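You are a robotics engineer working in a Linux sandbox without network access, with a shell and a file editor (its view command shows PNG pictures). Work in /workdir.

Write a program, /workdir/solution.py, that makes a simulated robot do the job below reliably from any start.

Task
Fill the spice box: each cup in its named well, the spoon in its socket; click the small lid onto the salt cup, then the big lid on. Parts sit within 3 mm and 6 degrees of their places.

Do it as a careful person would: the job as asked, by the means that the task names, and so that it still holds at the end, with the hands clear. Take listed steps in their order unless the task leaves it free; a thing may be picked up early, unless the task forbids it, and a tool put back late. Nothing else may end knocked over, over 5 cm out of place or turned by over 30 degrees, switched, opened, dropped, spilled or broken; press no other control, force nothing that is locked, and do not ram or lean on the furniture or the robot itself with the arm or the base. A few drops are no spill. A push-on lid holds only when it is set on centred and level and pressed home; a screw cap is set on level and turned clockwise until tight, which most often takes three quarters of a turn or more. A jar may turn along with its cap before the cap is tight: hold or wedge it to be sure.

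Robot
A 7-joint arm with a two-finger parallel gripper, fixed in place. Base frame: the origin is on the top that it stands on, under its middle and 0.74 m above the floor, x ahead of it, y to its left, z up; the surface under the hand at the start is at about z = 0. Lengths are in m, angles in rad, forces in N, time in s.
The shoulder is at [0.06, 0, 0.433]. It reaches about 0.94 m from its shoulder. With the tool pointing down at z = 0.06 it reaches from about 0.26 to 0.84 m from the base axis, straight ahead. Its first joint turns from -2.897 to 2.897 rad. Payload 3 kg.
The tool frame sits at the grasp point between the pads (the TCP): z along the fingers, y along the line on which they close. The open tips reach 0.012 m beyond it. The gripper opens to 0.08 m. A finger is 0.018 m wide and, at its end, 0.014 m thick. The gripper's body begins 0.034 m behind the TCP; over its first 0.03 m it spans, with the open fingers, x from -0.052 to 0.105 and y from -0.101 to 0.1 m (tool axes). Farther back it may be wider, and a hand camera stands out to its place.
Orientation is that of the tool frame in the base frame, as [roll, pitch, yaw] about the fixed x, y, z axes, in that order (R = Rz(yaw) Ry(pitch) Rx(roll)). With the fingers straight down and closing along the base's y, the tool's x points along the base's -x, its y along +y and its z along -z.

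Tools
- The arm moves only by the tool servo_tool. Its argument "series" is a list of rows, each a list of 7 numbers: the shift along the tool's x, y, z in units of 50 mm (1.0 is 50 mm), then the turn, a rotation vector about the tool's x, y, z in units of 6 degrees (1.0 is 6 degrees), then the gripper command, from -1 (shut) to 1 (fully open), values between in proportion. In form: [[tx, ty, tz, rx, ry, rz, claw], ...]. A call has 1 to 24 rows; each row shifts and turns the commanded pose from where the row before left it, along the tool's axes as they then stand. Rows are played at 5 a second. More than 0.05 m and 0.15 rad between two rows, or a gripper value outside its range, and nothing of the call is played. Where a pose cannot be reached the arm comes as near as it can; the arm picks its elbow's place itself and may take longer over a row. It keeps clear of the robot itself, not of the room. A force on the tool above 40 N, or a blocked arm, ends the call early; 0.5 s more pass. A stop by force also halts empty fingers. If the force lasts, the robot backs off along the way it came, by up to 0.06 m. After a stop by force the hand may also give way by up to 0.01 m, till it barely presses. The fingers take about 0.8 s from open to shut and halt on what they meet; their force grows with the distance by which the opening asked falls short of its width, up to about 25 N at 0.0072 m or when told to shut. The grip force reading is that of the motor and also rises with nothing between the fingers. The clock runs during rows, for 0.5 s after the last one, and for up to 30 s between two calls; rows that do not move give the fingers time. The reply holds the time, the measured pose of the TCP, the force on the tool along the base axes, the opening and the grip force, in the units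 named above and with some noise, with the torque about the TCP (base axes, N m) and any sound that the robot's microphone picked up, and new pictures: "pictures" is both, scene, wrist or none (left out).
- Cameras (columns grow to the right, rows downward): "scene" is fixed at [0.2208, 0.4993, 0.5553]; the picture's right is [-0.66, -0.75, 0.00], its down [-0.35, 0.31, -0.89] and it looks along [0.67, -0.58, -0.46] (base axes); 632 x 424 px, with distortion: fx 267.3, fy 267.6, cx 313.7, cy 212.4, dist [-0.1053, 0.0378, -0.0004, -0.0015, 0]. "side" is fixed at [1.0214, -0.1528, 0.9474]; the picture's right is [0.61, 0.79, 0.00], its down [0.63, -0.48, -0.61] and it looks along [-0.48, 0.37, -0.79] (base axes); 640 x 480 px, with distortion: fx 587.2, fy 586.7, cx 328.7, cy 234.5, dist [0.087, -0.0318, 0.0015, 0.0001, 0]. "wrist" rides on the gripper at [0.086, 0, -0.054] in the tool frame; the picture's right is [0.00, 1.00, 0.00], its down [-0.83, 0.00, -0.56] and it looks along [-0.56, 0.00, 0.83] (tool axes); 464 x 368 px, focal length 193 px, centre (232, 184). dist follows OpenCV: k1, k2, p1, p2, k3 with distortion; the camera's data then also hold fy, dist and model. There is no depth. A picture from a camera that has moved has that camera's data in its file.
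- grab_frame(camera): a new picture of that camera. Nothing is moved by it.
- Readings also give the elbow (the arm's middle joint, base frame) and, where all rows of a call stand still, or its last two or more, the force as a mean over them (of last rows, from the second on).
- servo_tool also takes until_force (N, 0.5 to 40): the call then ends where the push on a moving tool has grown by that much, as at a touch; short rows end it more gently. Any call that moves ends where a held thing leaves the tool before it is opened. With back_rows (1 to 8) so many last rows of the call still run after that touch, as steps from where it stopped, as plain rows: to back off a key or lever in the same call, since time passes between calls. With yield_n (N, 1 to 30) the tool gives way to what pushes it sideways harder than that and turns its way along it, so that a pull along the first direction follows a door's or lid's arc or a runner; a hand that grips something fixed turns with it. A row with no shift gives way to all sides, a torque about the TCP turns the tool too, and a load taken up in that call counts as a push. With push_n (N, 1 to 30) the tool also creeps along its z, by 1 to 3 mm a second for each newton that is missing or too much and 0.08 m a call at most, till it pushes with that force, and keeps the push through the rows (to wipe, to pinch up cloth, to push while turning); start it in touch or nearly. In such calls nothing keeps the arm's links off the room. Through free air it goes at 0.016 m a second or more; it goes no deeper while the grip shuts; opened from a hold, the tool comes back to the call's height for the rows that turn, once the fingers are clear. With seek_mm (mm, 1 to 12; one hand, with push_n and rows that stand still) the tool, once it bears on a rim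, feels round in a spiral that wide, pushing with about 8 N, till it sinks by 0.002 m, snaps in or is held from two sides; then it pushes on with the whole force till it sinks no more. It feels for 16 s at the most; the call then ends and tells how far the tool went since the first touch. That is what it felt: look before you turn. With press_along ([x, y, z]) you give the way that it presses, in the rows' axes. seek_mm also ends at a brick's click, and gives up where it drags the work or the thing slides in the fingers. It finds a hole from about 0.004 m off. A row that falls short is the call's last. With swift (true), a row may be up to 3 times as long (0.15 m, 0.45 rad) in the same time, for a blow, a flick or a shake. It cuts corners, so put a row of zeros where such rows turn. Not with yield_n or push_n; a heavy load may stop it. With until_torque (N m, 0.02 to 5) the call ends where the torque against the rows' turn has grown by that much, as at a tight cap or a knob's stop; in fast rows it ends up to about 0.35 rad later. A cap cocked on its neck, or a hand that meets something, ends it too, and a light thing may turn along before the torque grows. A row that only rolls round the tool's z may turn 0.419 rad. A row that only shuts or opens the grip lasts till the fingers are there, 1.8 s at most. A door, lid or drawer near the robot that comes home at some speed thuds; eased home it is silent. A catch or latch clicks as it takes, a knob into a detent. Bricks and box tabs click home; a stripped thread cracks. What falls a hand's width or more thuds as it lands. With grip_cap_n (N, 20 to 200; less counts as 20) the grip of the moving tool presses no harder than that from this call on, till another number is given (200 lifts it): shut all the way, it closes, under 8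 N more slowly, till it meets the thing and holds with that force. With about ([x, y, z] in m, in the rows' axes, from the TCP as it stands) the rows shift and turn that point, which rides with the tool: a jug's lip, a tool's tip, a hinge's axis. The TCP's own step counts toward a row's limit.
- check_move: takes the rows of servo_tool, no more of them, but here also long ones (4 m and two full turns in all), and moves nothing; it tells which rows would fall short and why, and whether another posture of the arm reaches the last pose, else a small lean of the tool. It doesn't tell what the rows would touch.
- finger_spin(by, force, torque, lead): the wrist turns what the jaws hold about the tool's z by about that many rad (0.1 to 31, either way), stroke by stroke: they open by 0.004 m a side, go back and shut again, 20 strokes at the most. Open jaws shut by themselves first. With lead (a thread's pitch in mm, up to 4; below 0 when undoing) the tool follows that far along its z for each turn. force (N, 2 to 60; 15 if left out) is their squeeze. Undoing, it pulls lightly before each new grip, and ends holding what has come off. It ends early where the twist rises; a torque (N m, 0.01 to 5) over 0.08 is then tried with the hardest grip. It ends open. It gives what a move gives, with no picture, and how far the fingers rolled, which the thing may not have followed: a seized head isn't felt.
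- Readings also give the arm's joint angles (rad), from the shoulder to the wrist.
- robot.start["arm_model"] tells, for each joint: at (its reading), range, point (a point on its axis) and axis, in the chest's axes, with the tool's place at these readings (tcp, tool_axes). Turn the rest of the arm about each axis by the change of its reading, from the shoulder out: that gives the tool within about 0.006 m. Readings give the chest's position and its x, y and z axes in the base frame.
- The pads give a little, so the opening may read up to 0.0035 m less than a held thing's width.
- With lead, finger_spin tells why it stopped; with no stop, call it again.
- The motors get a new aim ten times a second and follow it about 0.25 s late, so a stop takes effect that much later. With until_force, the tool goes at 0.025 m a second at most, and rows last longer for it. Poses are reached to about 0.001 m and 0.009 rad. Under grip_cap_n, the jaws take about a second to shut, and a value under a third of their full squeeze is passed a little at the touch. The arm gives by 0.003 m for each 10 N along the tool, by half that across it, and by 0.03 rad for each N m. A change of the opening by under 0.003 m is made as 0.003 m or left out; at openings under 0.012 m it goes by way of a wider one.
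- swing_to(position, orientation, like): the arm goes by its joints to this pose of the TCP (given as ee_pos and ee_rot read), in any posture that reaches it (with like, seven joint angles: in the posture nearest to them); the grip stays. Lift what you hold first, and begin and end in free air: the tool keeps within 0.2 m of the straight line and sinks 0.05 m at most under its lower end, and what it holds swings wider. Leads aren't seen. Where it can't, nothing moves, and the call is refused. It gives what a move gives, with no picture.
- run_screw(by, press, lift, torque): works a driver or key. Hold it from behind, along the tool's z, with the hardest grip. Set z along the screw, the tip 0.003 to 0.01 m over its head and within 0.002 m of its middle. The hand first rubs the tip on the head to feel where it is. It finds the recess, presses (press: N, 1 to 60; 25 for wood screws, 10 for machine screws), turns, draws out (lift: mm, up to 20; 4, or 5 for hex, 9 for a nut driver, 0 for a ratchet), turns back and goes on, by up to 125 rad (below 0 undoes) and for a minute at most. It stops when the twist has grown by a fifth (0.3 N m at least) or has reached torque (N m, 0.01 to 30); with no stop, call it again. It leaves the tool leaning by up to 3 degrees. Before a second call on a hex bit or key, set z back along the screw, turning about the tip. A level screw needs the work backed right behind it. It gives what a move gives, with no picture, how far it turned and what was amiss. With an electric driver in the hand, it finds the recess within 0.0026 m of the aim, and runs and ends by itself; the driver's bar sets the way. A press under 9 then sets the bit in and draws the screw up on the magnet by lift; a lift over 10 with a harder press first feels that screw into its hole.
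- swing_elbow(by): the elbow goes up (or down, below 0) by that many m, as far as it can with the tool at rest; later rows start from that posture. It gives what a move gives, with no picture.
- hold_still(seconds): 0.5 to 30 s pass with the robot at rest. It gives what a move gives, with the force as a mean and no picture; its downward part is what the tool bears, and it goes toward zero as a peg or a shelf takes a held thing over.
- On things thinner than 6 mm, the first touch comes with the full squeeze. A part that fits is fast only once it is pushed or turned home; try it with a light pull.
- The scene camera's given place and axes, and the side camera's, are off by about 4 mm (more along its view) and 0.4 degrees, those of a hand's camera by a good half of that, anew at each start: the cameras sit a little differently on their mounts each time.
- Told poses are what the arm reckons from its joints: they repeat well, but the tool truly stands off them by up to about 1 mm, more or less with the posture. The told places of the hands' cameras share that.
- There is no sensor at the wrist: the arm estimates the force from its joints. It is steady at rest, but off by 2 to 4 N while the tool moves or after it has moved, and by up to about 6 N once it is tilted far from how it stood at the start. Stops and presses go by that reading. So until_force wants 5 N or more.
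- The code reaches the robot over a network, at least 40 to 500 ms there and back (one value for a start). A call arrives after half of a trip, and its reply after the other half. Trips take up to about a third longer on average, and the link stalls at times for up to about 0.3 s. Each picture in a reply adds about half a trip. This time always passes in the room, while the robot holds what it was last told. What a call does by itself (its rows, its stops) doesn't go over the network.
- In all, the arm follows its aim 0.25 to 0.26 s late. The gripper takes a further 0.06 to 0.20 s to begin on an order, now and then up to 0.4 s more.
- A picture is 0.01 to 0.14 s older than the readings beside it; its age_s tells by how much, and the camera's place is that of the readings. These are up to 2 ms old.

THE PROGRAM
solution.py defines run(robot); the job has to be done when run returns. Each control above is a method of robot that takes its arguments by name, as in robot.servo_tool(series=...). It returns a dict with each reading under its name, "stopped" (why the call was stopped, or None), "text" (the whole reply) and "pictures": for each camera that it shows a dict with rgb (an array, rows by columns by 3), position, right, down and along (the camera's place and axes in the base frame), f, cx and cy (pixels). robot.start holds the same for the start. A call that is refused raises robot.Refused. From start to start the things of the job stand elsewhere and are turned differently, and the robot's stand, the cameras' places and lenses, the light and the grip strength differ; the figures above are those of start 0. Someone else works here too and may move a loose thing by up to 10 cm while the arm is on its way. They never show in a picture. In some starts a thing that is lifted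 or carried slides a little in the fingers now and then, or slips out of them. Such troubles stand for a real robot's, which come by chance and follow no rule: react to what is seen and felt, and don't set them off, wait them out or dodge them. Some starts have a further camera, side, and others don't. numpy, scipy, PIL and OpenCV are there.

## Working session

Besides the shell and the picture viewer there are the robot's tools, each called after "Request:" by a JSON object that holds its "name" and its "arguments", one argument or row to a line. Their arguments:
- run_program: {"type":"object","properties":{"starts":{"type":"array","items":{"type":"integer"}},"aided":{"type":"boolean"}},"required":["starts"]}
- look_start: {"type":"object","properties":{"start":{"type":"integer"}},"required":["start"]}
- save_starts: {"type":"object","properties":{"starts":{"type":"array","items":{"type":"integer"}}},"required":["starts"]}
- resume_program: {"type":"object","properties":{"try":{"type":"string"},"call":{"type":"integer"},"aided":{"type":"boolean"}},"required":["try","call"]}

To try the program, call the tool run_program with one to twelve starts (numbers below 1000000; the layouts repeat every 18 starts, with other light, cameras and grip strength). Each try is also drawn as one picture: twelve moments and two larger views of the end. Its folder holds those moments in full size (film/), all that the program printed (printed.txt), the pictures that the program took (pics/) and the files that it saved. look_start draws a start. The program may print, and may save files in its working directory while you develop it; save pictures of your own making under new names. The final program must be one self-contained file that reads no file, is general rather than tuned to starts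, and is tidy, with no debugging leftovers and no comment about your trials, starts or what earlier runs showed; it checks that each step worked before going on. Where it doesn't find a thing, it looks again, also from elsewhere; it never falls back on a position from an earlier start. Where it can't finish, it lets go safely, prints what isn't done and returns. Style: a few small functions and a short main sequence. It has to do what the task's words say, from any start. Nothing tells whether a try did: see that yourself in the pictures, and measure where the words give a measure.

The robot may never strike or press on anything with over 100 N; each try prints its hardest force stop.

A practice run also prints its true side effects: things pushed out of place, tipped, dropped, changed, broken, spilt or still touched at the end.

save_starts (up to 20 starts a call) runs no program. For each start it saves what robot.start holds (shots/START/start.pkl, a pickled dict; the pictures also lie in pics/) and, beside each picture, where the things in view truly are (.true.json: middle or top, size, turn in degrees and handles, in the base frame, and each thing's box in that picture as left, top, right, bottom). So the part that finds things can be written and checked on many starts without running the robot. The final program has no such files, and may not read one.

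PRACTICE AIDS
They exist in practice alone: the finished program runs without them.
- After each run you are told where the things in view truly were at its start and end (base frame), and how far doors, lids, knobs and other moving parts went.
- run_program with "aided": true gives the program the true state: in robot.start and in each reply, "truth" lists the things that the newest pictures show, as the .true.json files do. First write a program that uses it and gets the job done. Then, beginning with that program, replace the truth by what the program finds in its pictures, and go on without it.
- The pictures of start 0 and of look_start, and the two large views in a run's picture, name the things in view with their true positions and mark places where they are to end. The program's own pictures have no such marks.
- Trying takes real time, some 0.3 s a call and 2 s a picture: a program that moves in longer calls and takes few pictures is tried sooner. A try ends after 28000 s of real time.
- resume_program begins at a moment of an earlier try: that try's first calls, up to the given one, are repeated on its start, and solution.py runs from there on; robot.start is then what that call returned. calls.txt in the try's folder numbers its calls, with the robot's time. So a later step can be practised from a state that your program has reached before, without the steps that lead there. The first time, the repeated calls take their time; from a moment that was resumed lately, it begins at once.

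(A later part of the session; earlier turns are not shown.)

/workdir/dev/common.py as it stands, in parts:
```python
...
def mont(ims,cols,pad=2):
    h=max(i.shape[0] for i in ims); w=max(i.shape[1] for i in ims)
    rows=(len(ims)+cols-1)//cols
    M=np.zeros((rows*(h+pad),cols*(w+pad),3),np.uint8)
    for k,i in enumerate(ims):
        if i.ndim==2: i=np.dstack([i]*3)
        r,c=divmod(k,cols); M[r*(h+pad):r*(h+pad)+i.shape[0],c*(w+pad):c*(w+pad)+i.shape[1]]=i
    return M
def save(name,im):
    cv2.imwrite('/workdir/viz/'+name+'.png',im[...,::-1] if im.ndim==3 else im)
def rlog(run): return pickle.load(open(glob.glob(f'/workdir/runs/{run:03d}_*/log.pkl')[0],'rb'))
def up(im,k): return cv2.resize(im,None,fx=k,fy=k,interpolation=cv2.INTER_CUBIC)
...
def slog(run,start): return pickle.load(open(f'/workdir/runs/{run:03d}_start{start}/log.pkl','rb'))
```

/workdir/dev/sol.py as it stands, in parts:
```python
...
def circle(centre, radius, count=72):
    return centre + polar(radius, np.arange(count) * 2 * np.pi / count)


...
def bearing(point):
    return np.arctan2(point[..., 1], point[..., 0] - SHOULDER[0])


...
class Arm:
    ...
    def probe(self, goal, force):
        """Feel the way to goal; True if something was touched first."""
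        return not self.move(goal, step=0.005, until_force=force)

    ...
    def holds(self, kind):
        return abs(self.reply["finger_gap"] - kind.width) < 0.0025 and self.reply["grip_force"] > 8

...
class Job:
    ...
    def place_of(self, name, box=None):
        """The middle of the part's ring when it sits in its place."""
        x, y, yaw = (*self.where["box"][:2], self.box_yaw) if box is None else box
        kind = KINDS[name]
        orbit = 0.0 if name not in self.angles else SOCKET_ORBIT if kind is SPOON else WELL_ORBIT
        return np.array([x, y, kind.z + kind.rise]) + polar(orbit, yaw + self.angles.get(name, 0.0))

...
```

```bash
cd /workdir/dev; cat > t12.py <<'E'
from common import *
import sol as S, sys
from scipy.spatial.transform import Rotation as R
import matplotlib; matplotlib.use('Agg'); import matplotlib.pyplot as plt
def place(e,n):
    j=S.Job.__new__(S.Job); j.where=e['where']; j.box_yaw=e['yaw']; j.angles=e['angles']; return j.place_of(n)
rows=[]
for run in map(int,sys.argv[1:]):
  for d in sorted(glob.glob(f'/workdir/runs/{run:03d}_*')):
    s=int(d.split('start')[1]); L=slog(run,s)
    P=[e for e in L if 'where' in e]
    for i,e in enumerate(P[:-2]):
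        if e['tag'].startswith('seat') and 'measure' not in e['tag'] and e['held'] in S.SPICES:
            n=e['held']; h=R.from_euler('z',-e['pose'][3])
            k=i+1
            while P[k]['tag'].startswith('seat'): k+=1
            hover=place(P[k],n)
            g=[x for x in L if x.get('t',1e9)<e['t'] and x['tag'].startswith('pick') and x.get('grip_force',0)>8]
            g=[x for x in g if x['t']>g[-1]['t']-4][0]
            tg=R.from_euler('xyz',g['ee_rot']); ring=e['where'][n]
            off=tg.inv().apply(ring-[0,0,0.0435]-g['ee_pos'])*[1,0,1]
            off0=tg.inv().apply(ring-g['ee_pos'])*[1,0,1]
            pk=[x for x in L if e['t']<x.get('t',0)<P[k]['t'] and x['opts'].get('until_force')==6 and x['tag'].startswith('seat')]
            for m,x in enumerate(pk):
                t=R.from_euler('xyz',x['ee_rot'])
                foot=x['ee_pos']+t.apply(off); top=x['ee_pos']+t.apply(off0)
                hit=foot[2]<0.0125
                rows.append((s,n,m,hit,*(h.apply(foot-hover)[:2]*1000),*(h.apply(top-hover)[:2]*1000),np.degrees(e['pose'][3]-S.bearing(e['pose'])),np.degrees(e['pose'][3]-g['pose'][3]),foot[2]*1000-6))
                if len(pk)>1: print('%2d %-9s %d %5s foot %5.1f %5.1f top %5.1f %5.1f h %4.0f turn %4.0f z %4.1f'%rows[-1])
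fig,ax=plt.subplots(1,2,figsize=(12,6))
for r in rows:
    for a,o in zip(ax,(4,6)): a.plot(r[o],r[o+1],('o' if r[2]==0 else '.'),color='g' if r[3] else 'r'); a.set_xlim(-4,4); a.set_ylim(-4,4); a.grid(True)
plt.savefig('/workdir/viz/a.png',dpi=70)
E
python3 t12.py 12
```

```text
Traceback (most recent call last):
  File "/workdir/dev/t12.py", line 4, in <module>
    import matplotlib; matplotlib.use('Agg'); import matplotlib.pyplot as plt
    ^^^^^^^^^^^^^^^^^
ModuleNotFoundError: No module named 'matplotlib'
```

View /workdir/viz/a.png

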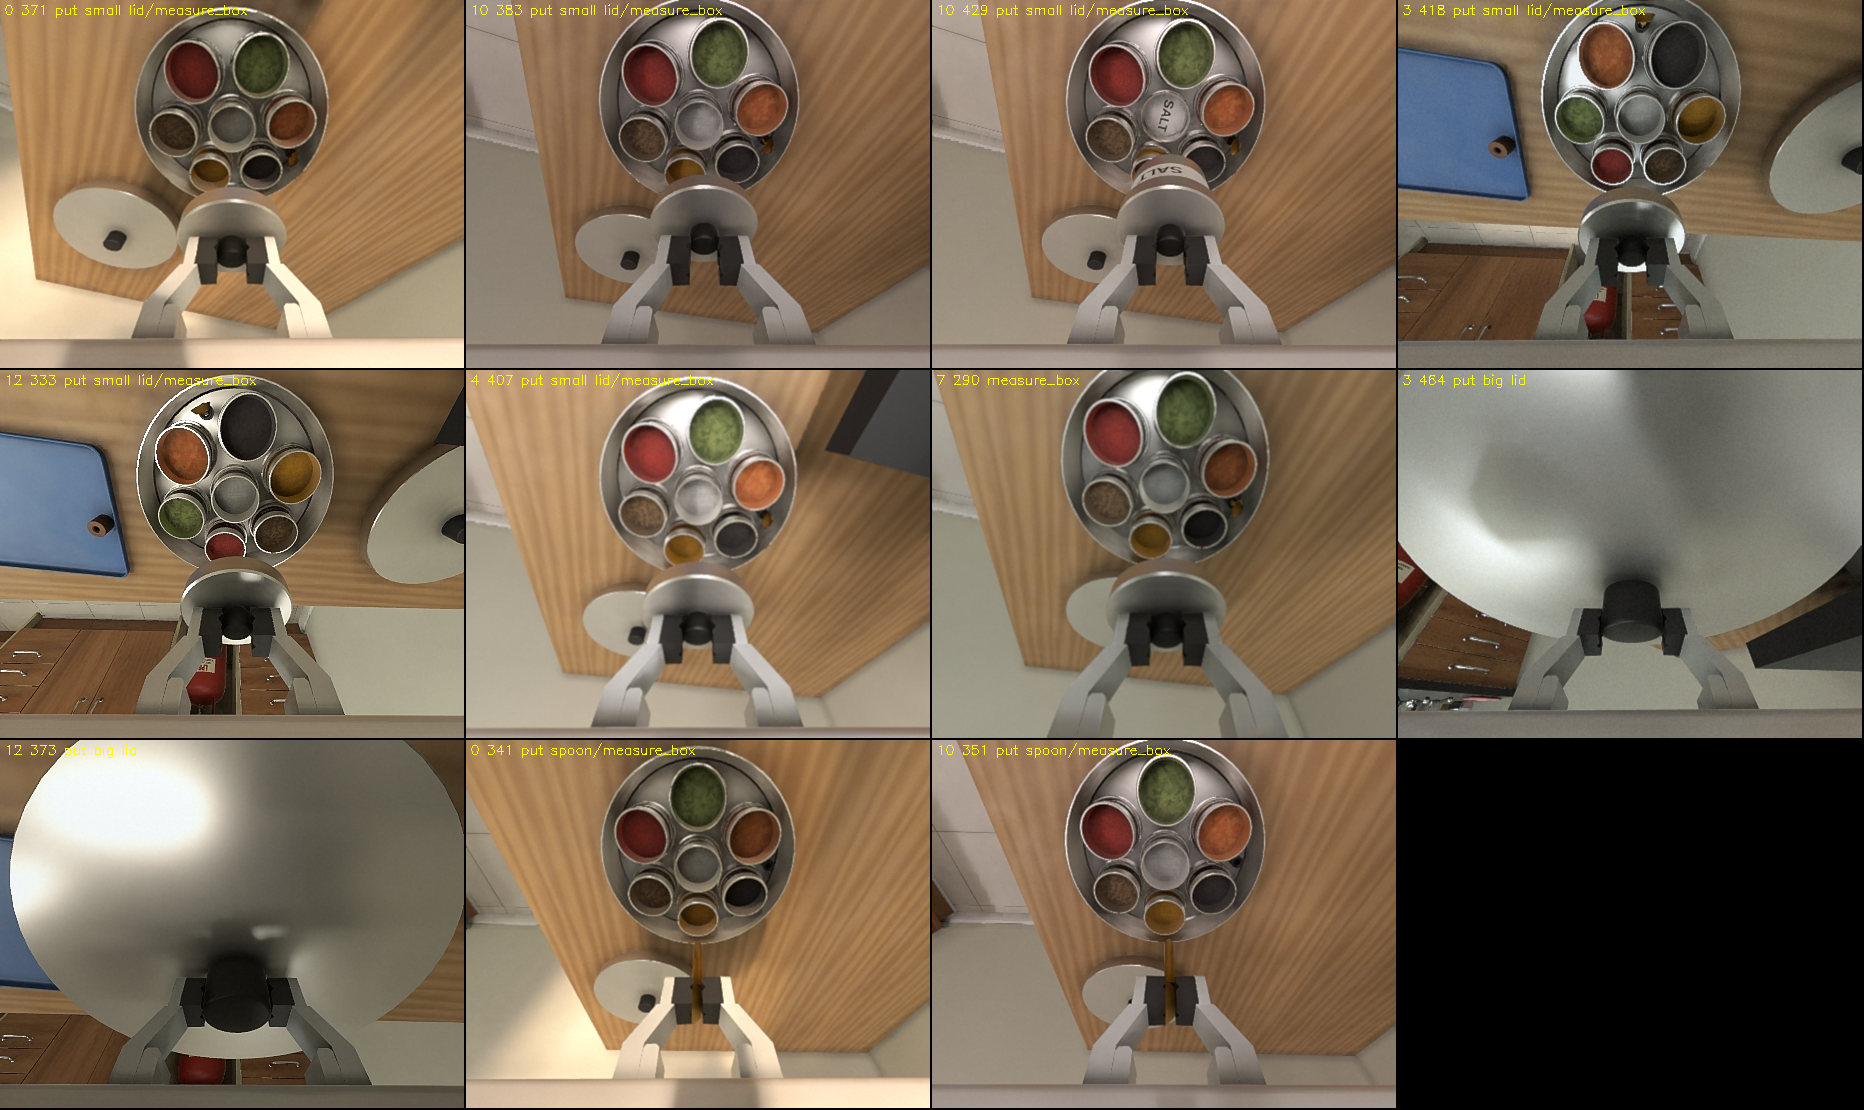

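```bash
cd /workdir/dev; python3 - <<'E'
s=open('t12.py').read()
s=s.replace("import matplotlib; matplotlib.use('Agg'); import matplotlib.pyplot as plt\n","")
s=s[:s.index("fig,ax=")]+'''ims=[]
for o in (4,6):
    im=np.full((400,400,3),255,np.uint8)
    for g in range(0,400,50): im[g]=im[:,g]=200
    im[200]=im[:,200]=0
    for r in rows: cv2.circle(im,(int(200+50*r[o]),int(200-50*r[o+1])),4 if r[2]==0 else 2,(0,150,0) if r[3] else (255,0,0),-1)
    ims.append(im)
save('b',mont(ims,2))
'''
open('t12.py','w').write(s)
E
python3 t12.py 12
```

```text
 0 lentils   0 False foot   0.1  -0.6 top   0.3  -0.6 h  121 turn  100 z  8.4
 0 lentils   1 False foot  -0.7   0.2 top  -0.6   0.2 h  121 turn  100 z  9.2
 0 lentils   2 False foot   0.1  -1.5 top   0.3  -1.5 h  121 turn  100 z  9.3
 0 lentils   3  True foot   1.0   1.0 top   1.2   1.0 h  121 turn  100 z  0.0
 0 cumin     0 False foot   0.2  -0.2 top  -0.0  -0.2 h  131 turn  115 z  9.8
 0 cumin     1 False foot  -1.2   0.1 top  -1.3   0.1 h  131 turn  115 z  9.6
 0 cumin     2 False foot  -0.2  -1.3 top  -0.4  -1.3 h  131 turn  115 z  9.6
 0 cumin     3  True foot   1.3   0.7 top   1.1   0.9 h  131 turn  115 z  0.0
 0 chilli    0 False foot   1.1   0.1 top   1.1   0.1 h   73 turn   65 z  6.9
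 0 chilli    1 False foot   0.3   0.6 top   0.3   0.6 h   73 turn   65 z  6.9
 0 chilli    2 False foot   0.2  -1.5 top   0.1  -1.5 h   73 turn   65 z 16.6
 0 chilli    3 False foot   0.9   1.2 top   0.9   1.3 h   73 turn   65 z  6.9
 0 chilli    4 False foot  -1.6  -0.4 top  -1.7  -0.2 h   73 turn   65 z 16.8
 0 chilli    5 False foot   2.0  -1.3 top   2.0  -1.2 h   73 turn   65 z 12.3
13 turmeric  0 False foot   0.6   0.4 top   0.3   0.3 h  118 turn  100 z  9.7
13 turmeric  1 False foot  -0.3   1.4 top  -0.6   1.3 h  118 turn  100 z  9.2
13 turmeric  2  True foot   0.3  -1.1 top   0.1  -1.1 h  118 turn  100 z  0.0
13 mustard   0 False foot   0.4  -1.2 top   0.1  -1.2 h   19 turn -140 z 10.9
13 mustard   1  True foot   0.8   0.5 top   0.3   0.6 h   19 turn -140 z  1.7
16 cumin     0 False foot  -0.3  -1.3 top  -0.3  -1.3 h  128 turn  115 z  9.6
16 cumin     1 False foot  -1.3  -0.2 top  -1.2  -0.3 h  128 turn  115 z  9.4
16 cumin     2 False foot  -0.6  -2.6 top  -0.6  -2.6 h  128 turn  115 z 10.0
16 cumin     3 False foot   0.9   0.5 top   1.0   0.5 h  128 turn  115 z  9.1
16 cumin     4 False foot  -2.5  -1.4 top  -2.5  -1.4 h  128 turn  115 z 10.4
16 cumin     5 False foot   1.3  -2.5 top   1.4  -2.6 h  128 turn  115 z 10.2
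16 cumin     0 False foot  -0.7  -0.4 top  -0.6  -0.3 h  128 turn  115 z  9.6
16 cumin     1 False foot  -1.4   1.8 top  -1.2   1.9 h  128 turn  115 z 10.7
16 cumin     2 False foot  -3.1  -3.4 top  -2.9  -3.4 h  128 turn  115 z 11.7
16 cumin     3  True foot   1.4  -0.1 top   1.6   0.0 h  128 turn  115 z -0.3
16 lentils   0 False foot  -0.7  -0.8 top  -0.5  -0.8 h  118 turn  100 z  8.6
16 lentils   1 False foot  -0.6  -0.3 top  -0.5  -0.1 h  118 turn  100 z  8.7
16 lentils   2 False foot  -0.5  -2.2 top  -0.3  -2.0 h  118 turn  100 z  9.7
16 lentils   3  True foot   0.9   0.7 top   1.1   0.7 h  118 turn  100 z -0.2
16 chilli    0 False foot  -0.3  -0.7 top  -0.2  -0.5 h   71 turn   70 z  8.3
16 chilli    1  True foot  -0.5   0.1 top  -0.3   0.3 h   71 turn   70 z  0.1
17 lentils   0 False foot  -0.3  -0.7 top  -0.2  -0.6 h  -25 turn  -45 z  9.2
17 lentils   1  True foot  -0.1   0.4 top  -0.0   0.5 h  -25 turn  -45 z -0.1
17 cumin     0 False foot   0.7   0.2 top   0.8   0.2 h  -37 turn  -55 z 10.1
17 cumin     1  True foot  -0.8   0.5 top  -0.7   0.5 h  -37 turn  -55 z -0.2
17 fennel    0 False foot   0.2  -0.9 top   0.2  -0.8 h   33 turn   40 z  8.8
17 fennel    1  True foot  -0.4  -0.3 top  -0.4  -0.2 h   33 turn   40 z  0.0
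 2 mustard   0 False foot  -0.2  -0.2 top  -0.1  -0.1 h   77 turn   95 z  8.0
 2 mustard   1 False foot  -0.3   0.3 top  -0.2   0.5 h   77 turn   95 z  8.2
 2 mustard   2 False foot  -0.5  -1.6 top  -0.4  -1.5 h   77 turn   95 z 11.5
 2 mustard   3  True foot   0.8   1.3 top   0.9   1.4 h   77 turn   95 z -1.3
 3 salt      0 False foot   0.7  -0.4 top   0.4  -0.3 h   47 turn   40 z  9.1
 3 salt      1  True foot   0.1   0.0 top  -0.3   0.1 h   47 turn   40 z  0.5
 4 turmeric  0 False foot  -0.2  -0.3 top  -0.2  -0.2 h   40 turn   80 z  8.4
 4 turmeric  1 False foot  -1.4   0.2 top  -1.3   0.4 h   40 turn   80 z  9.1
 4 turmeric  2 False foot  -1.5  -2.3 top  -1.4  -2.2 h   40 turn   80 z 10.0
 4 turmeric  3 False foot   0.3   1.3 top   0.3   1.4 h   40 turn   80 z  9.0
 4 turmeric  4 False foot  -2.3  -1.4 top  -2.2  -1.3 h   40 turn   80 z  9.6
 4 turmeric  5 False foot   0.5  -1.7 top   0.6  -1.6 h   40 turn   80 z 10.2
 4 mustard   0 False foot   0.5   0.4 top   0.4   0.3 h   94 turn  150 z  9.4
 4 mustard   1 False foot   0.5   1.1 top   0.4   1.0 h   94 turn  150 z  8.6
 4 mustard   2 False foot   0.8  -0.1 top   0.8  -0.1 h   94 turn  150 z  9.2
 4 mustard   3  True foot   1.4   1.3 top   1.3   1.3 h   94 turn  150 z  0.1
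 4 chilli    0 False foot  -0.2   0.5 top  -0.1   0.5 h   90 turn  165 z  8.6
 4 chilli    1 False foot  -0.1   1.2 top   0.0   1.3 h   90 turn  165 z  7.7
 4 chilli    2 False foot  -0.5  -1.2 top  -0.4  -1.2 h   90 turn  165 z 10.4
 4 chilli    3 False foot   1.2   2.1 top   1.2   2.1 h   90 turn  165 z  9.9
 4 chilli    4 False foot  -2.4  -0.0 top  -2.4  -0.0 h   90 turn  165 z 10.3
 4 chilli    5 False foot   1.8  -0.3 top   2.0  -0.4 h   90 turn  165 z  9.7
 6 cumin     0 False foot   0.5  -0.3 top   0.5  -0.2 h  134 turn  110 z  8.5
 6 cumin     1 False foot  -1.3   0.1 top  -1.2   0.2 h  134 turn  110 z  9.8
 6 cumin     2 False foot  -0.1  -1.2 top  -0.0  -1.2 h  134 turn  110 z  8.6
 6 cumin     3  True foot   0.8   0.5 top   0.8   0.6 h  134 turn  110 z -0.3
 6 chilli    0 False foot  -0.3  -1.0 top  -0.4  -1.0 h   77 turn   90 z  8.7
 6 chilli    1  True foot  -0.5   0.5 top  -0.6   0.5 h   77 turn   90 z  0.0
 9 cumin     0 False foot   0.6  -0.2 top   0.6  -0.3 h  -42 turn  -55 z  9.1
 9 cumin     1  True foot  -0.3   1.0 top  -0.4   1.0 h  -42 turn  -55 z  0.1
```

View /workdir/viz/b.png

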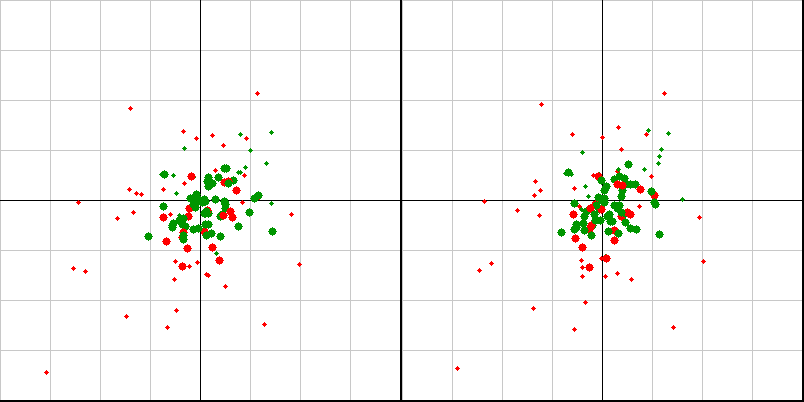

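```bash
cd /workdir; wc -l dev/sol.py; sed -n 1,450p dev/sol.py
```

```text
866 dev/sol.py
"""Fill the spice box: the cups, the spoon, the small lid, then the big lid.

The fixed cameras tell roughly where things are.  The hand camera is calibrated on the
box and then measures each part and its place just before they are handled.

A pose is (x, y, z, heading, tilt).  The hand camera looks along the heading, the fingers
close across it, and a positive tilt swings the fingertips towards it.
"""

from collections import namedtuple
from contextlib import suppress

import cv2
import numpy as np
from scipy.ndimage import gaussian_filter1d, maximum_filter
from scipy.optimize import least_squares, linear_sum_assignment
from scipy.signal import fftconvolve
from scipy.spatial.transform import Rotation

DEG = np.pi / 180
UP = np.array([0.0, 0.0, 1.0, 0.0, 0.0])
UPRIGHT = UP[:3]

# The robot.
SHOULDER = np.array([0.06, 0.0, 0.433])
STAND_MIDDLE, STAND_HALF, STAND_TOP = np.array([-0.0235, 0.0475]), np.array([0.1735, 0.1725]), 0.10
CAMERA, SIGHT = np.array([0.086, 0.0, -0.054]), np.array([-0.33, 0.0, 0.944])
ROWS_ABOVE_FINGERS = 235
CARRY_Z = 0.125

# Each thing is known by one ring, with its radius and its height z at the start.  A part is
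# gripped at grip_z, reads as width between the fingers and sits higher by rise in its place.
Kind = namedtuple("Kind", "radius z top grip_z width opening release rise tilts knob", defaults=[None] * 7)
CUP = Kind(0.0262, 0.0475, 0.050, 0.045, 0.0535, 0.068, 0.059, 0.002, range(-40, 26, 5))
SPOON = Kind(0.012, 0.028, 0.061, 0.050, 0.0044, 0.030, 0.010, 0.002, range(-20, 11, 5))
SMALL_LID = Kind(0.0295, 0.014, 0.026, 0.028, 0.0146, 0.040, 0.030, 0.038, range(-15, 11, 5), (0.0069, 0.0, 0.012))
BIG_LID = Kind(0.106, 0.020, 0.030, 0.043, 0.031, 0.060, 0.050, 0.044, range(-45, 21, 5), (0.0151, 0.0065, 0.028))
BOX = Kind(0.1025, 0.0535, 0.054)
WELL_ORBIT, LABEL_RADIUS, LABEL_Z = 0.0667, 0.0245, 0.0057
SOCKET_ORBIT, SOCKET_Z = 0.0857, 0.032

# Colours of the spices and their labels: log red/green, log green/blue, log brightness.
SPICES = {
    "salt": (0.03, 0.06, 4.95),
    "turmeric": (0.35, 1.00, 4.35),
    "mustard": (0.07, 0.05, 3.80),
    "lentils": (0.56, 0.52, 4.40),
    "fennel": (-0.08, 0.47, 4.40),
    "chilli": (0.76, 0.13, 4.10),
    "cumin": (0.21, 0.26, 4.10),
}
COLOUR_SPREAD = np.array([0.08, 0.12, 0.35])
KNOB_COLOUR = (0.03, 0.05, 3.6)
KINDS = {**dict.fromkeys(SPICES, CUP), "spoon": SPOON, "small lid": SMALL_LID, "big lid": BIG_LID, "box": BOX}
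LOWEST = {**dict.fromkeys(SPICES, 0.024), "small lid": 0.007, "big lid": 0.015}


class Stuck(Exception):
    """The job cannot go on."""


class Dropped(Exception):
    """The held part has left the fingers."""


# ---------------------------------------------------------------- geometry


def at(point, z):
    return np.array([point[0], point[1], z])


def polar(radius, angle):
    x, y = radius * np.cos(angle), radius * np.sin(angle)
    return np.stack([x, y, np.zeros_like(x)], -1)


def circle(centre, radius, count=72):
    return centre + polar(radius, np.arange(count) * 2 * np.pi / count)


def apart(a, b):
    return np.linalg.norm(a[..., :2] - b[..., :2], axis=-1)


def bearing(point):
    return np.arctan2(point[..., 1], point[..., 0] - SHOULDER[0])


def unwind(heading, point):
    """The same heading, counted within the last joint's range at that point."""
    lowest = bearing(point) - 135 * DEG
    return lowest + (heading - lowest) % (2 * np.pi)


def rotation(pose):
    return Rotation.from_euler("yz", np.stack([np.pi - pose[..., 4], pose[..., 3]], -1))


def reach_margin(poses):
    """How far the wrist's centre stays inside the arm's reach at each pose."""
    along = rotation(poses).apply([0, 0, 1])
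    flange = poses[:, :3] - 0.207 * along
    out = polar(1.0, bearing(flange))
    out -= along * (out * along).sum(1, keepdims=True)
    wrist = flange - 0.088 * out / np.linalg.norm(out, axis=1, keepdims=True) - SHOULDER
    span = np.linalg.norm(wrist, axis=1)
    return np.min([span - 0.21, 0.715 - span, np.hypot(*wrist[:, :2].T) - 0.145], 0)


def from_stand(points):
    """The level vector from the robot's stand to each point."""
    offset = points[..., :2] - STAND_MIDDLE
    return offset - np.clip(offset, -STAND_HALF, STAND_HALF)


def off_stand(point, berth):
    """The nearest point or pose that is that far from the stand."""
    away, moved = from_stand(point), np.array(point)
    moved[:2] += away * max(berth / np.linalg.norm(away) - 1, 0)
    return moved


def within_reach(pose, berth=0.0):
    """The nearest pose on the same bearing that the arm reaches with ease, that far from the stand."""
    poses = np.tile(pose, (140, 1))
    poses[:, :3] = at(SHOULDER, pose[2]) + polar(np.linspace(0.2, 0.895, 140), bearing(pose))
    poses = np.vstack([pose, poses])
    lack = np.maximum(0.02 - reach_margin(poses), berth - np.linalg.norm(from_stand(poses), axis=1))
    return poses[np.argmin(apart(poses, pose) + 10 * np.maximum(lack, 0))]


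def hand_points(opening):
    """Points on the fingers, the palm and the camera, in the tool's axes."""
    blocks = [
        ((-0.009, 0.009, 3), (opening / 2, opening / 2 + 0.014, 2), (-0.006, 0.012, 2)),
        ((-0.010, 0.010, 2), (opening / 2, opening / 2 + 0.026, 2), (-0.025, -0.025, 1)),
        ((-0.033, 0.033, 4), (0.008, 0.102, 6), (-0.070, -0.034, 2)),
        ((-0.052, -0.052, 1), (0.0, 0.030, 3), (-0.070, -0.034, 2)),
        ((0.068, 0.105, 3), (0.0, 0.020, 2), (-0.036, -0.036, 1)),
    ]
    half = np.vstack([np.stack(np.meshgrid(*[np.linspace(*side) for side in block]), -1).reshape(-1, 3) for block in blocks])
    return np.vstack([half, half * [1, -1, 1]])


def clearance(poses, opening, obstacles):
    """The hand's least distance, at each pose, from the stand, the tray's floor and upright tubes."""
    points = poses[:, None, :3] + hand_points(opening) @ rotation(poses).as_matrix().transpose(0, 2, 1)
    room = np.maximum(np.linalg.norm(from_stand(points), axis=-1), points[..., 2] - STAND_TOP) - 0.005
    for centre, inner, outer, top in [(SHOULDER, -1, 0.10, 1.0), (SHOULDER, -1, 2.0, 0.004), *obstacles]:
        off = apart(points, centre)
        room = np.minimum(room, np.max([off - outer, inner - off, points[..., 2] - top], 0))
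    return room.min(1)


def best_pose(point, headings, tilts, opening, obstacles, lift):
    """The cost and pose of the heading that suits this point best; the cost is infinite if none does."""
    poses = np.column_stack(np.broadcast_arrays(*point, unwind(headings, point), tilts))
    room = clearance(poses, opening, obstacles)
    reach = np.minimum(reach_margin(poses), reach_margin(poses + lift * UP))
    twist = abs(poses[:, 3] - bearing(point) - 45 * DEG)
    cost = 400 * np.maximum(0.008 - room, 0) + 200 * np.maximum(0.025 - reach, 0) + 0.3 * twist + 3 * abs(tilts)
    cost[(room < 0.0005) | (reach < 0) | (twist > 148 * DEG)] = np.inf
    return cost.min(), poses[cost.argmin()]


# ---------------------------------------------------------------- pictures


def edge_field(colours):
    """At each pixel, how surely an edge runs there (size) and twice its normal's angle (phase)."""
    colours = cv2.GaussianBlur(colours, (5, 5), 0.8)
    slope = np.nan_to_num(np.gradient(colours, axis=1) + 1j * np.gradient(colours, axis=0))
    return (slope**2).sum(-1) / ((abs(slope) ** 2).sum(-1) + 0.003)


def look_up(image, pixels, outside):
    grid = pixels.reshape(-1, pixels.shape[-2], 2).astype(np.float32)
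    return cv2.remap(image, grid, None, cv2.INTER_LINEAR, borderValue=(outside,) * 3).reshape(*pixels.shape[:-1], -1)


def hues(colours):
    """Log colours in the terms of SPICES."""
    return colours @ [[1, 0, 1 / 3], [-1, 1, 1 / 3], [0, -1, 1 / 3]]


class View:
    """A picture with its camera; mount is the camera's true shift and turn from its told place."""

    def __init__(self, picture, mount=(0.0,) * 6, rows=None):
        self.picture, self.mount = picture, np.array(mount)
        self.place = np.array(picture["position"])
        self.axes = np.column_stack([picture[key] for key in ("right", "down", "along")])
        self.image = np.log(picture["rgb"][:rows].astype(np.float32) + 6)

    def project(self, points):
        turn = Rotation.from_rotvec(self.mount[3:]).as_matrix()
        local = ((points - self.place) @ self.axes - self.mount[:3]) @ turn
        flat = np.clip(local[..., :2] / np.maximum(local[..., 2:], 1e-3), -3, 3)
        k1, k2, p1, p2, k3 = self.picture.get("dist", np.zeros(5))
        r2 = (flat**2).sum(-1, keepdims=True)
        flat = flat * (1 + r2 * (k1 + r2 * (k2 + r2 * k3)) + 2 * flat @ [[p2], [p1]]) + r2 * [p2, p1]
        focal = self.picture["f"]
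        return flat * [focal, self.picture.get("fy", focal)] + [self.picture["cx"], self.picture["cy"]]

    def colours(self, points):
        """The log colours seen at these points, NaN where the picture does not show them."""
        return look_up(self.image, self.project(points), np.nan)

    def patch(self, centre, radii):
        """The hues on level circles about centre."""
        samples = hues(self.colours(np.vstack([circle(centre, r, 20) for r in radii])))
        samples = samples[~np.isnan(samples[:, 0])]
        return samples if len(samples) > 10 * len(radii) else np.full((1, 3), np.nan)

    def plan(self, centre, half, step):
        """A level grid about centre and the log colours seen on it."""
        ticks = np.arange(-int(half / step), int(half / step) + 1) * step
        grid = centre + np.stack([*np.meshgrid(ticks, ticks), np.zeros((len(ticks),) * 2)], -1)
        return grid, self.colours(grid)

    def rings(self, centre, radius, reach):
        """Level rings of this radius within reach of centre, as (score, middle), the best first."""
        step = max(radius / 30, reach / 220)
        grid, colours = self.plan(centre, reach + radius, step)
        span = np.arange(-int(radius / step) - 3, int(radius / step) + 4)
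        spokes = span + 1j * span[:, None]
        band = np.exp(-0.5 * (abs(spokes) - radius / step) ** 2)
        band /= band.sum()
        score = fftconvolve(edge_field(colours), band * np.exp(-2j * np.angle(spokes)), "same").real
        score /= np.maximum(fftconvolve(~np.isnan(colours[..., 0]), band, "same"), 0.7)
        peaks = (score == maximum_filter(score, 9)) & (score > 0.35) & (apart(grid, centre) < reach)
        return sorted(zip(score[peaks], grid[peaks]), key=lambda peak: -peak[0])

    def follows_edges(self, loops, blur):
        """For each loop of points, how well it runs along the picture's edges."""
        field = edge_field(self.image)
        field = cv2.GaussianBlur(np.dstack([field.real, field.imag]), (0, 0), blur)
        pixels = self.project(loops)
        tangents = (np.roll(pixels, -1, 1) - np.roll(pixels, 1, 1)) @ [1, 1j]
        return -(look_up(field, pixels, 0.0) @ [1, 1j] * np.exp(-2j * np.angle(tangents))).real.mean(1)

    def trace(self, points, bright, reach):
        """Across a loop of points, the strongest bright line or else step from dark to light.

        Returns the loop's outward normals, the pixels found and how far each can be trusted.
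        """
        loop = self.project(points)
        normals = (np.roll(loop, -1, 0) - np.roll(loop, 1, 0))[:, ::-1] * [-1, 1]
        normals /= np.linalg.norm(normals, axis=1, keepdims=True) + 1e-9
        steps = np.arange(-reach - 4, reach + 4.1, 0.25)
        profile = look_up(self.image, loop[:, None] + steps[:, None] * normals[:, None], np.nan)
        if bright:
            response = -25 * gaussian_filter1d(profile.mean(-1), 5, order=2, truncate=3.2)
        else:
            blue = np.exp(profile[..., 2])
            response = 4 * gaussian_filter1d(blue / blue.mean(1, keepdims=True), 4, order=1)
        response, steps = np.nan_to_num(response[:, 16:-16]), steps[16:-16]
        shift = steps[response.argmax(1)]
        weights = np.clip(response.max(1) / 0.08, 0, 1) * (abs(shift) < reach)
        return normals, loop + shift[:, None] * normals, weights


def fit(outline, guess, spread, reaches=(5, 3, 2)):
    """Fit outline(values), a list of (view, loop of points, bright), to the pictures.

    Returns the values and the share of the outline that the pictures bear out.
    """
    guess, spread = np.array(guess, float), np.array(spread)
    change = np.zeros(len(guess))
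    for reach in reaches:
        traces = [view.trace(points, bright, reach) for view, points, bright in outline(guess + change * spread)]
        normals, found, weights = (np.concatenate(part) for part in zip(*traces))

        def misses(change):
            loops = np.vstack([view.project(points) for view, points, _ in outline(guess + change * spread)])
            return ((loops - found) * normals).sum(1)

        def residuals(change):
            miss = misses(change) / (0.25 * reach)
            return np.append(weights * miss / (1 + miss**2) ** 0.4, change)

        change = least_squares(residuals, change).x
    return guess + change * spread, np.mean(weights * (abs(misses(change)) < 1))


def part_outline(view, kind, centre):
    """A cup's bright rim, or the silhouette of a lid's dark knob."""
    if kind is CUP:
        return [(view, circle(centre, kind.radius), True)]
    radius, foot, top = kind.knob
    points = circle(centre, radius, 48)
    far = (points - centre) @ at(centre - view.place, 0.0) > 0
    return [(view, points + np.outer(np.where(far, top, foot), UPRIGHT), False)]


def fit_part(view, kind, guess, spread):
    return fit(lambda centre: part_outline(view, kind, centre), guess, spread)


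def spice_misfit(view, centre):
    """How unlike each spice the colour about centre is."""
    colour = np.median(view.patch(centre, (0.005, 0.011, 0.016)), 0)
    misfit = np.linalg.norm((colour - list(SPICES.values())) / COLOUR_SPREAD, axis=1)
    return dict(zip(SPICES, np.fmin(misfit, 5.0)))


def has_knob(view, centre, face, height):
    """Whether a dark knob stands on the middle of a face with these radii."""
    knob = view.patch(centre + [0, 0, height], (0.002, 0.004))
    return np.median(view.patch(centre, face)[:, 2]) - np.median(knob[:, 2]) > 0.55


def has_brass(view, centre):
    return np.percentile(view.patch(at(centre, 0.048), (0.001, 0.003))[:, 1], 70) > 0.6


def looks_like(view, name, centre, score):
    """Whether the ring at centre belongs to the named thing."""
    kind = KINDS[name]
    if kind is CUP:
        misfit = spice_misfit(view, centre)
        plain = not has_knob(view, centre, (0.014, 0.019), 0.0)
        return score > 0.5 and plain and misfit[name] == min(misfit.values()) < 4
    face = kind.radius * np.array([0.55, 0.7, 0.85])
    samples = view.patch(centre, face)
    red, yellow, _ = np.median(samples, 0)
    if kind is SPOON:
        return 0.1 < red < 0.6 and -0.05 < yellow < 0.5 and has_brass(view, centre)
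    grey = abs(red - 0.06) < 0.22 and abs(yellow - 0.1) < 0.25
    if kind is BOX:
        samples = view.patch(centre, (0.035, 0.05, 0.065, 0.08))
        return grey and np.percentile(samples[:, 0] + samples[:, 1], 93) > 0.45 and samples[:, 2].std() > 0.25
    return score > 0.5 and grey and has_knob(view, centre, face, 0.2 * kind.radius) and samples[:, 2].std() < 0.4


def stray_scores(views, name, guesses, blur):
    """How well the views bear out each guess at a part: the middle of its ring, then its axis."""
    kind, centres, axes = KINDS[name], guesses[:, None, :3], guesses[:, None, 3:]
    side = np.cross(axes, [0.6, 0.0, -0.8])
    side /= np.linalg.norm(side, axis=-1, keepdims=True)
    loops = centres + circle(0.0, kind.radius, 20) @ np.concatenate([side, np.cross(axes, side), axes], 1)
    mark, colour = (centres, SPICES[name]) if kind is CUP else (centres + 0.6 * kind.knob[2] * axes, KNOB_COLOUR)
    misfits = [np.linalg.norm((hues(view.colours(mark))[:, 0] - colour) / COLOUR_SPREAD, axis=1) for view in views]
    return np.mean([view.follows_edges(loops, blur) for view in views], 0) * (1 - np.fmin(misfits, 6).mean(0) / 12)


def locate_stray(views, name, near, taken):
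    """The score, middle and axis of a fallen part within 0.14 m of near, away from the taken points."""
    random, radius = np.random.default_rng(0), KINDS[name].radius

    def scatter(around, spread, count):
        guesses = np.repeat(around, count, 0)
        guesses = guesses + random.uniform(-1, 1, guesses.shape) * spread
        guesses[:, 3:] /= np.linalg.norm(guesses[:, 3:], axis=1, keepdims=True)
        return guesses

    def rate(guesses, blur):
        free = (np.linalg.norm(guesses[:, None, :3] - taken, axis=-1) > 0.025).all(1) & (guesses[:, 2] > LOWEST[name])
        return stray_scores(views, name, guesses, blur * np.sqrt(radius / CUP.radius)) * free

    best = []
    for lean in np.linspace(0.05, 1.6, 14) ** 2:
        guesses = scatter([[*near[:2], 0.06, *UPRIGHT]], [0.14, 0.14, 0.05, lean, lean, 0], 30000)
        best.append(guesses[np.argsort(rate(guesses, 3.0))[-40:]])
    best = np.vstack(best)
    for size in 0.75 ** np.arange(8):
        guesses = scatter(best, size * np.array([0.004, 0.004, 0.008, *[0.006 / radius] * 3]), 50)
        guesses[::50] = best
        scores = rate(guesses, 1 + 2 * size).reshape(-1, 50)
        best = guesses.reshape(-1, 50, 6)[np.arange(len(best)), scores.argmax(1)]
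    return scores.max(), *best[scores.max(1).argmax()].reshape(2, 3)


def spoon_bowl(view, holder):
    """The middle and direction of the brass bowl over the holder, seen from above."""
    grid, colours = view.plan(at(holder, 0.048), 0.016, 0.0004)
    brass = grid[colours[..., 1] - colours[..., 2] > 0.55][:, :2]
    if len(brass) < 100:
        raise Stuck("the spoon's bowl is not to be seen")
    x, y = np.linalg.eigh(np.cov(brass.T))[1][:, 1]
    return at(brass.mean(0), SPOON.z), np.arctan2(y, x)


# ---------------------------------------------------------------- the arm


class Arm:
    """Turns poses into servo rows and keeps track of the commanded pose."""

    def __init__(self, robot):
        self.robot, self.reply = robot, robot.start
        self.mount = np.zeros(6)
        self.claw = 1.0
        self.load = None  # the kind of part in the fingers
        self.clicked = False
        self.take_measured()

    def measured(self):
        return np.array(self.reply["ee_pos"]), Rotation.from_euler("xyz", self.reply["ee_rot"])

    def take_measured(self):
        point, self.turn = self.measured()
        _, across, along = self.turn.as_matrix().T
        heading = unwind(np.arctan2(-across[0], across[1]), point)
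        self.pose = np.array([*point, heading, np.arctan2(along @ polar(1.0, heading), -along[2])])

    def rows_to(self, pose, step):
        shift, spin = pose[:3] - self.pose[:3], (self.turn.inv() * rotation(pose)).as_rotvec()
        count = int(max(np.linalg.norm(shift) / step, np.linalg.norm(spin) / 0.14)) + 1
        turns = self.turn * Rotation.from_rotvec(np.outer(np.arange(count), spin / count))
        self.pose, self.turn = pose, rotation(pose)
        return [[*row, *spin / count / (6 * DEG), self.claw] for row in turns.inv().apply(shift) / count / 0.05]

    def move(self, *poses, step=0.035, **options):
        """Go through the poses in straight lines; True unless the move was stopped."""
        start = self.pose[:3]
        rows = np.vstack([self.rows_to(pose, step) for pose in poses]).tolist()
        for first in range(0, len(rows), 24):
            self.reply = self.robot.servo_tool(series=rows[first : first + 24], **options)
            self.clicked |= "snap" in str(self.reply.get("heard"))
            if self.load and not self.holds(self.load):
                self.load = None
                self.take_measured()
                raise Dropped
            if self.reply["stopped"]:
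                break
        else:
            return True
        if "row's line" in self.reply["stopped"]:
            line = self.pose[:3] - start
            self.pose = np.array([*start + line * (line @ (self.measured()[0] - start)) / (line @ line), *self.pose[3:]])
        else:
            self.take_measured()
        return False

    def arrive(self, *poses):
        """Move in free air, and correct the tool until it stands at the last pose."""
        goal = poses[-1]
        for _ in range(3):
            self.move(*poses)
            point, turn = self.measured()
            if np.linalg.norm(point - goal[:3]) < 0.003 and (turn.inv() * rotation(goal)).magnitude() < 0.02:
                return
            self.take_measured()
            poses = [goal]
        raise Stuck("the arm does not get to its pose")

    def travel(self, goal):
        """Rise, swing round the base at a height and radius that are free, and go to goal."""
```

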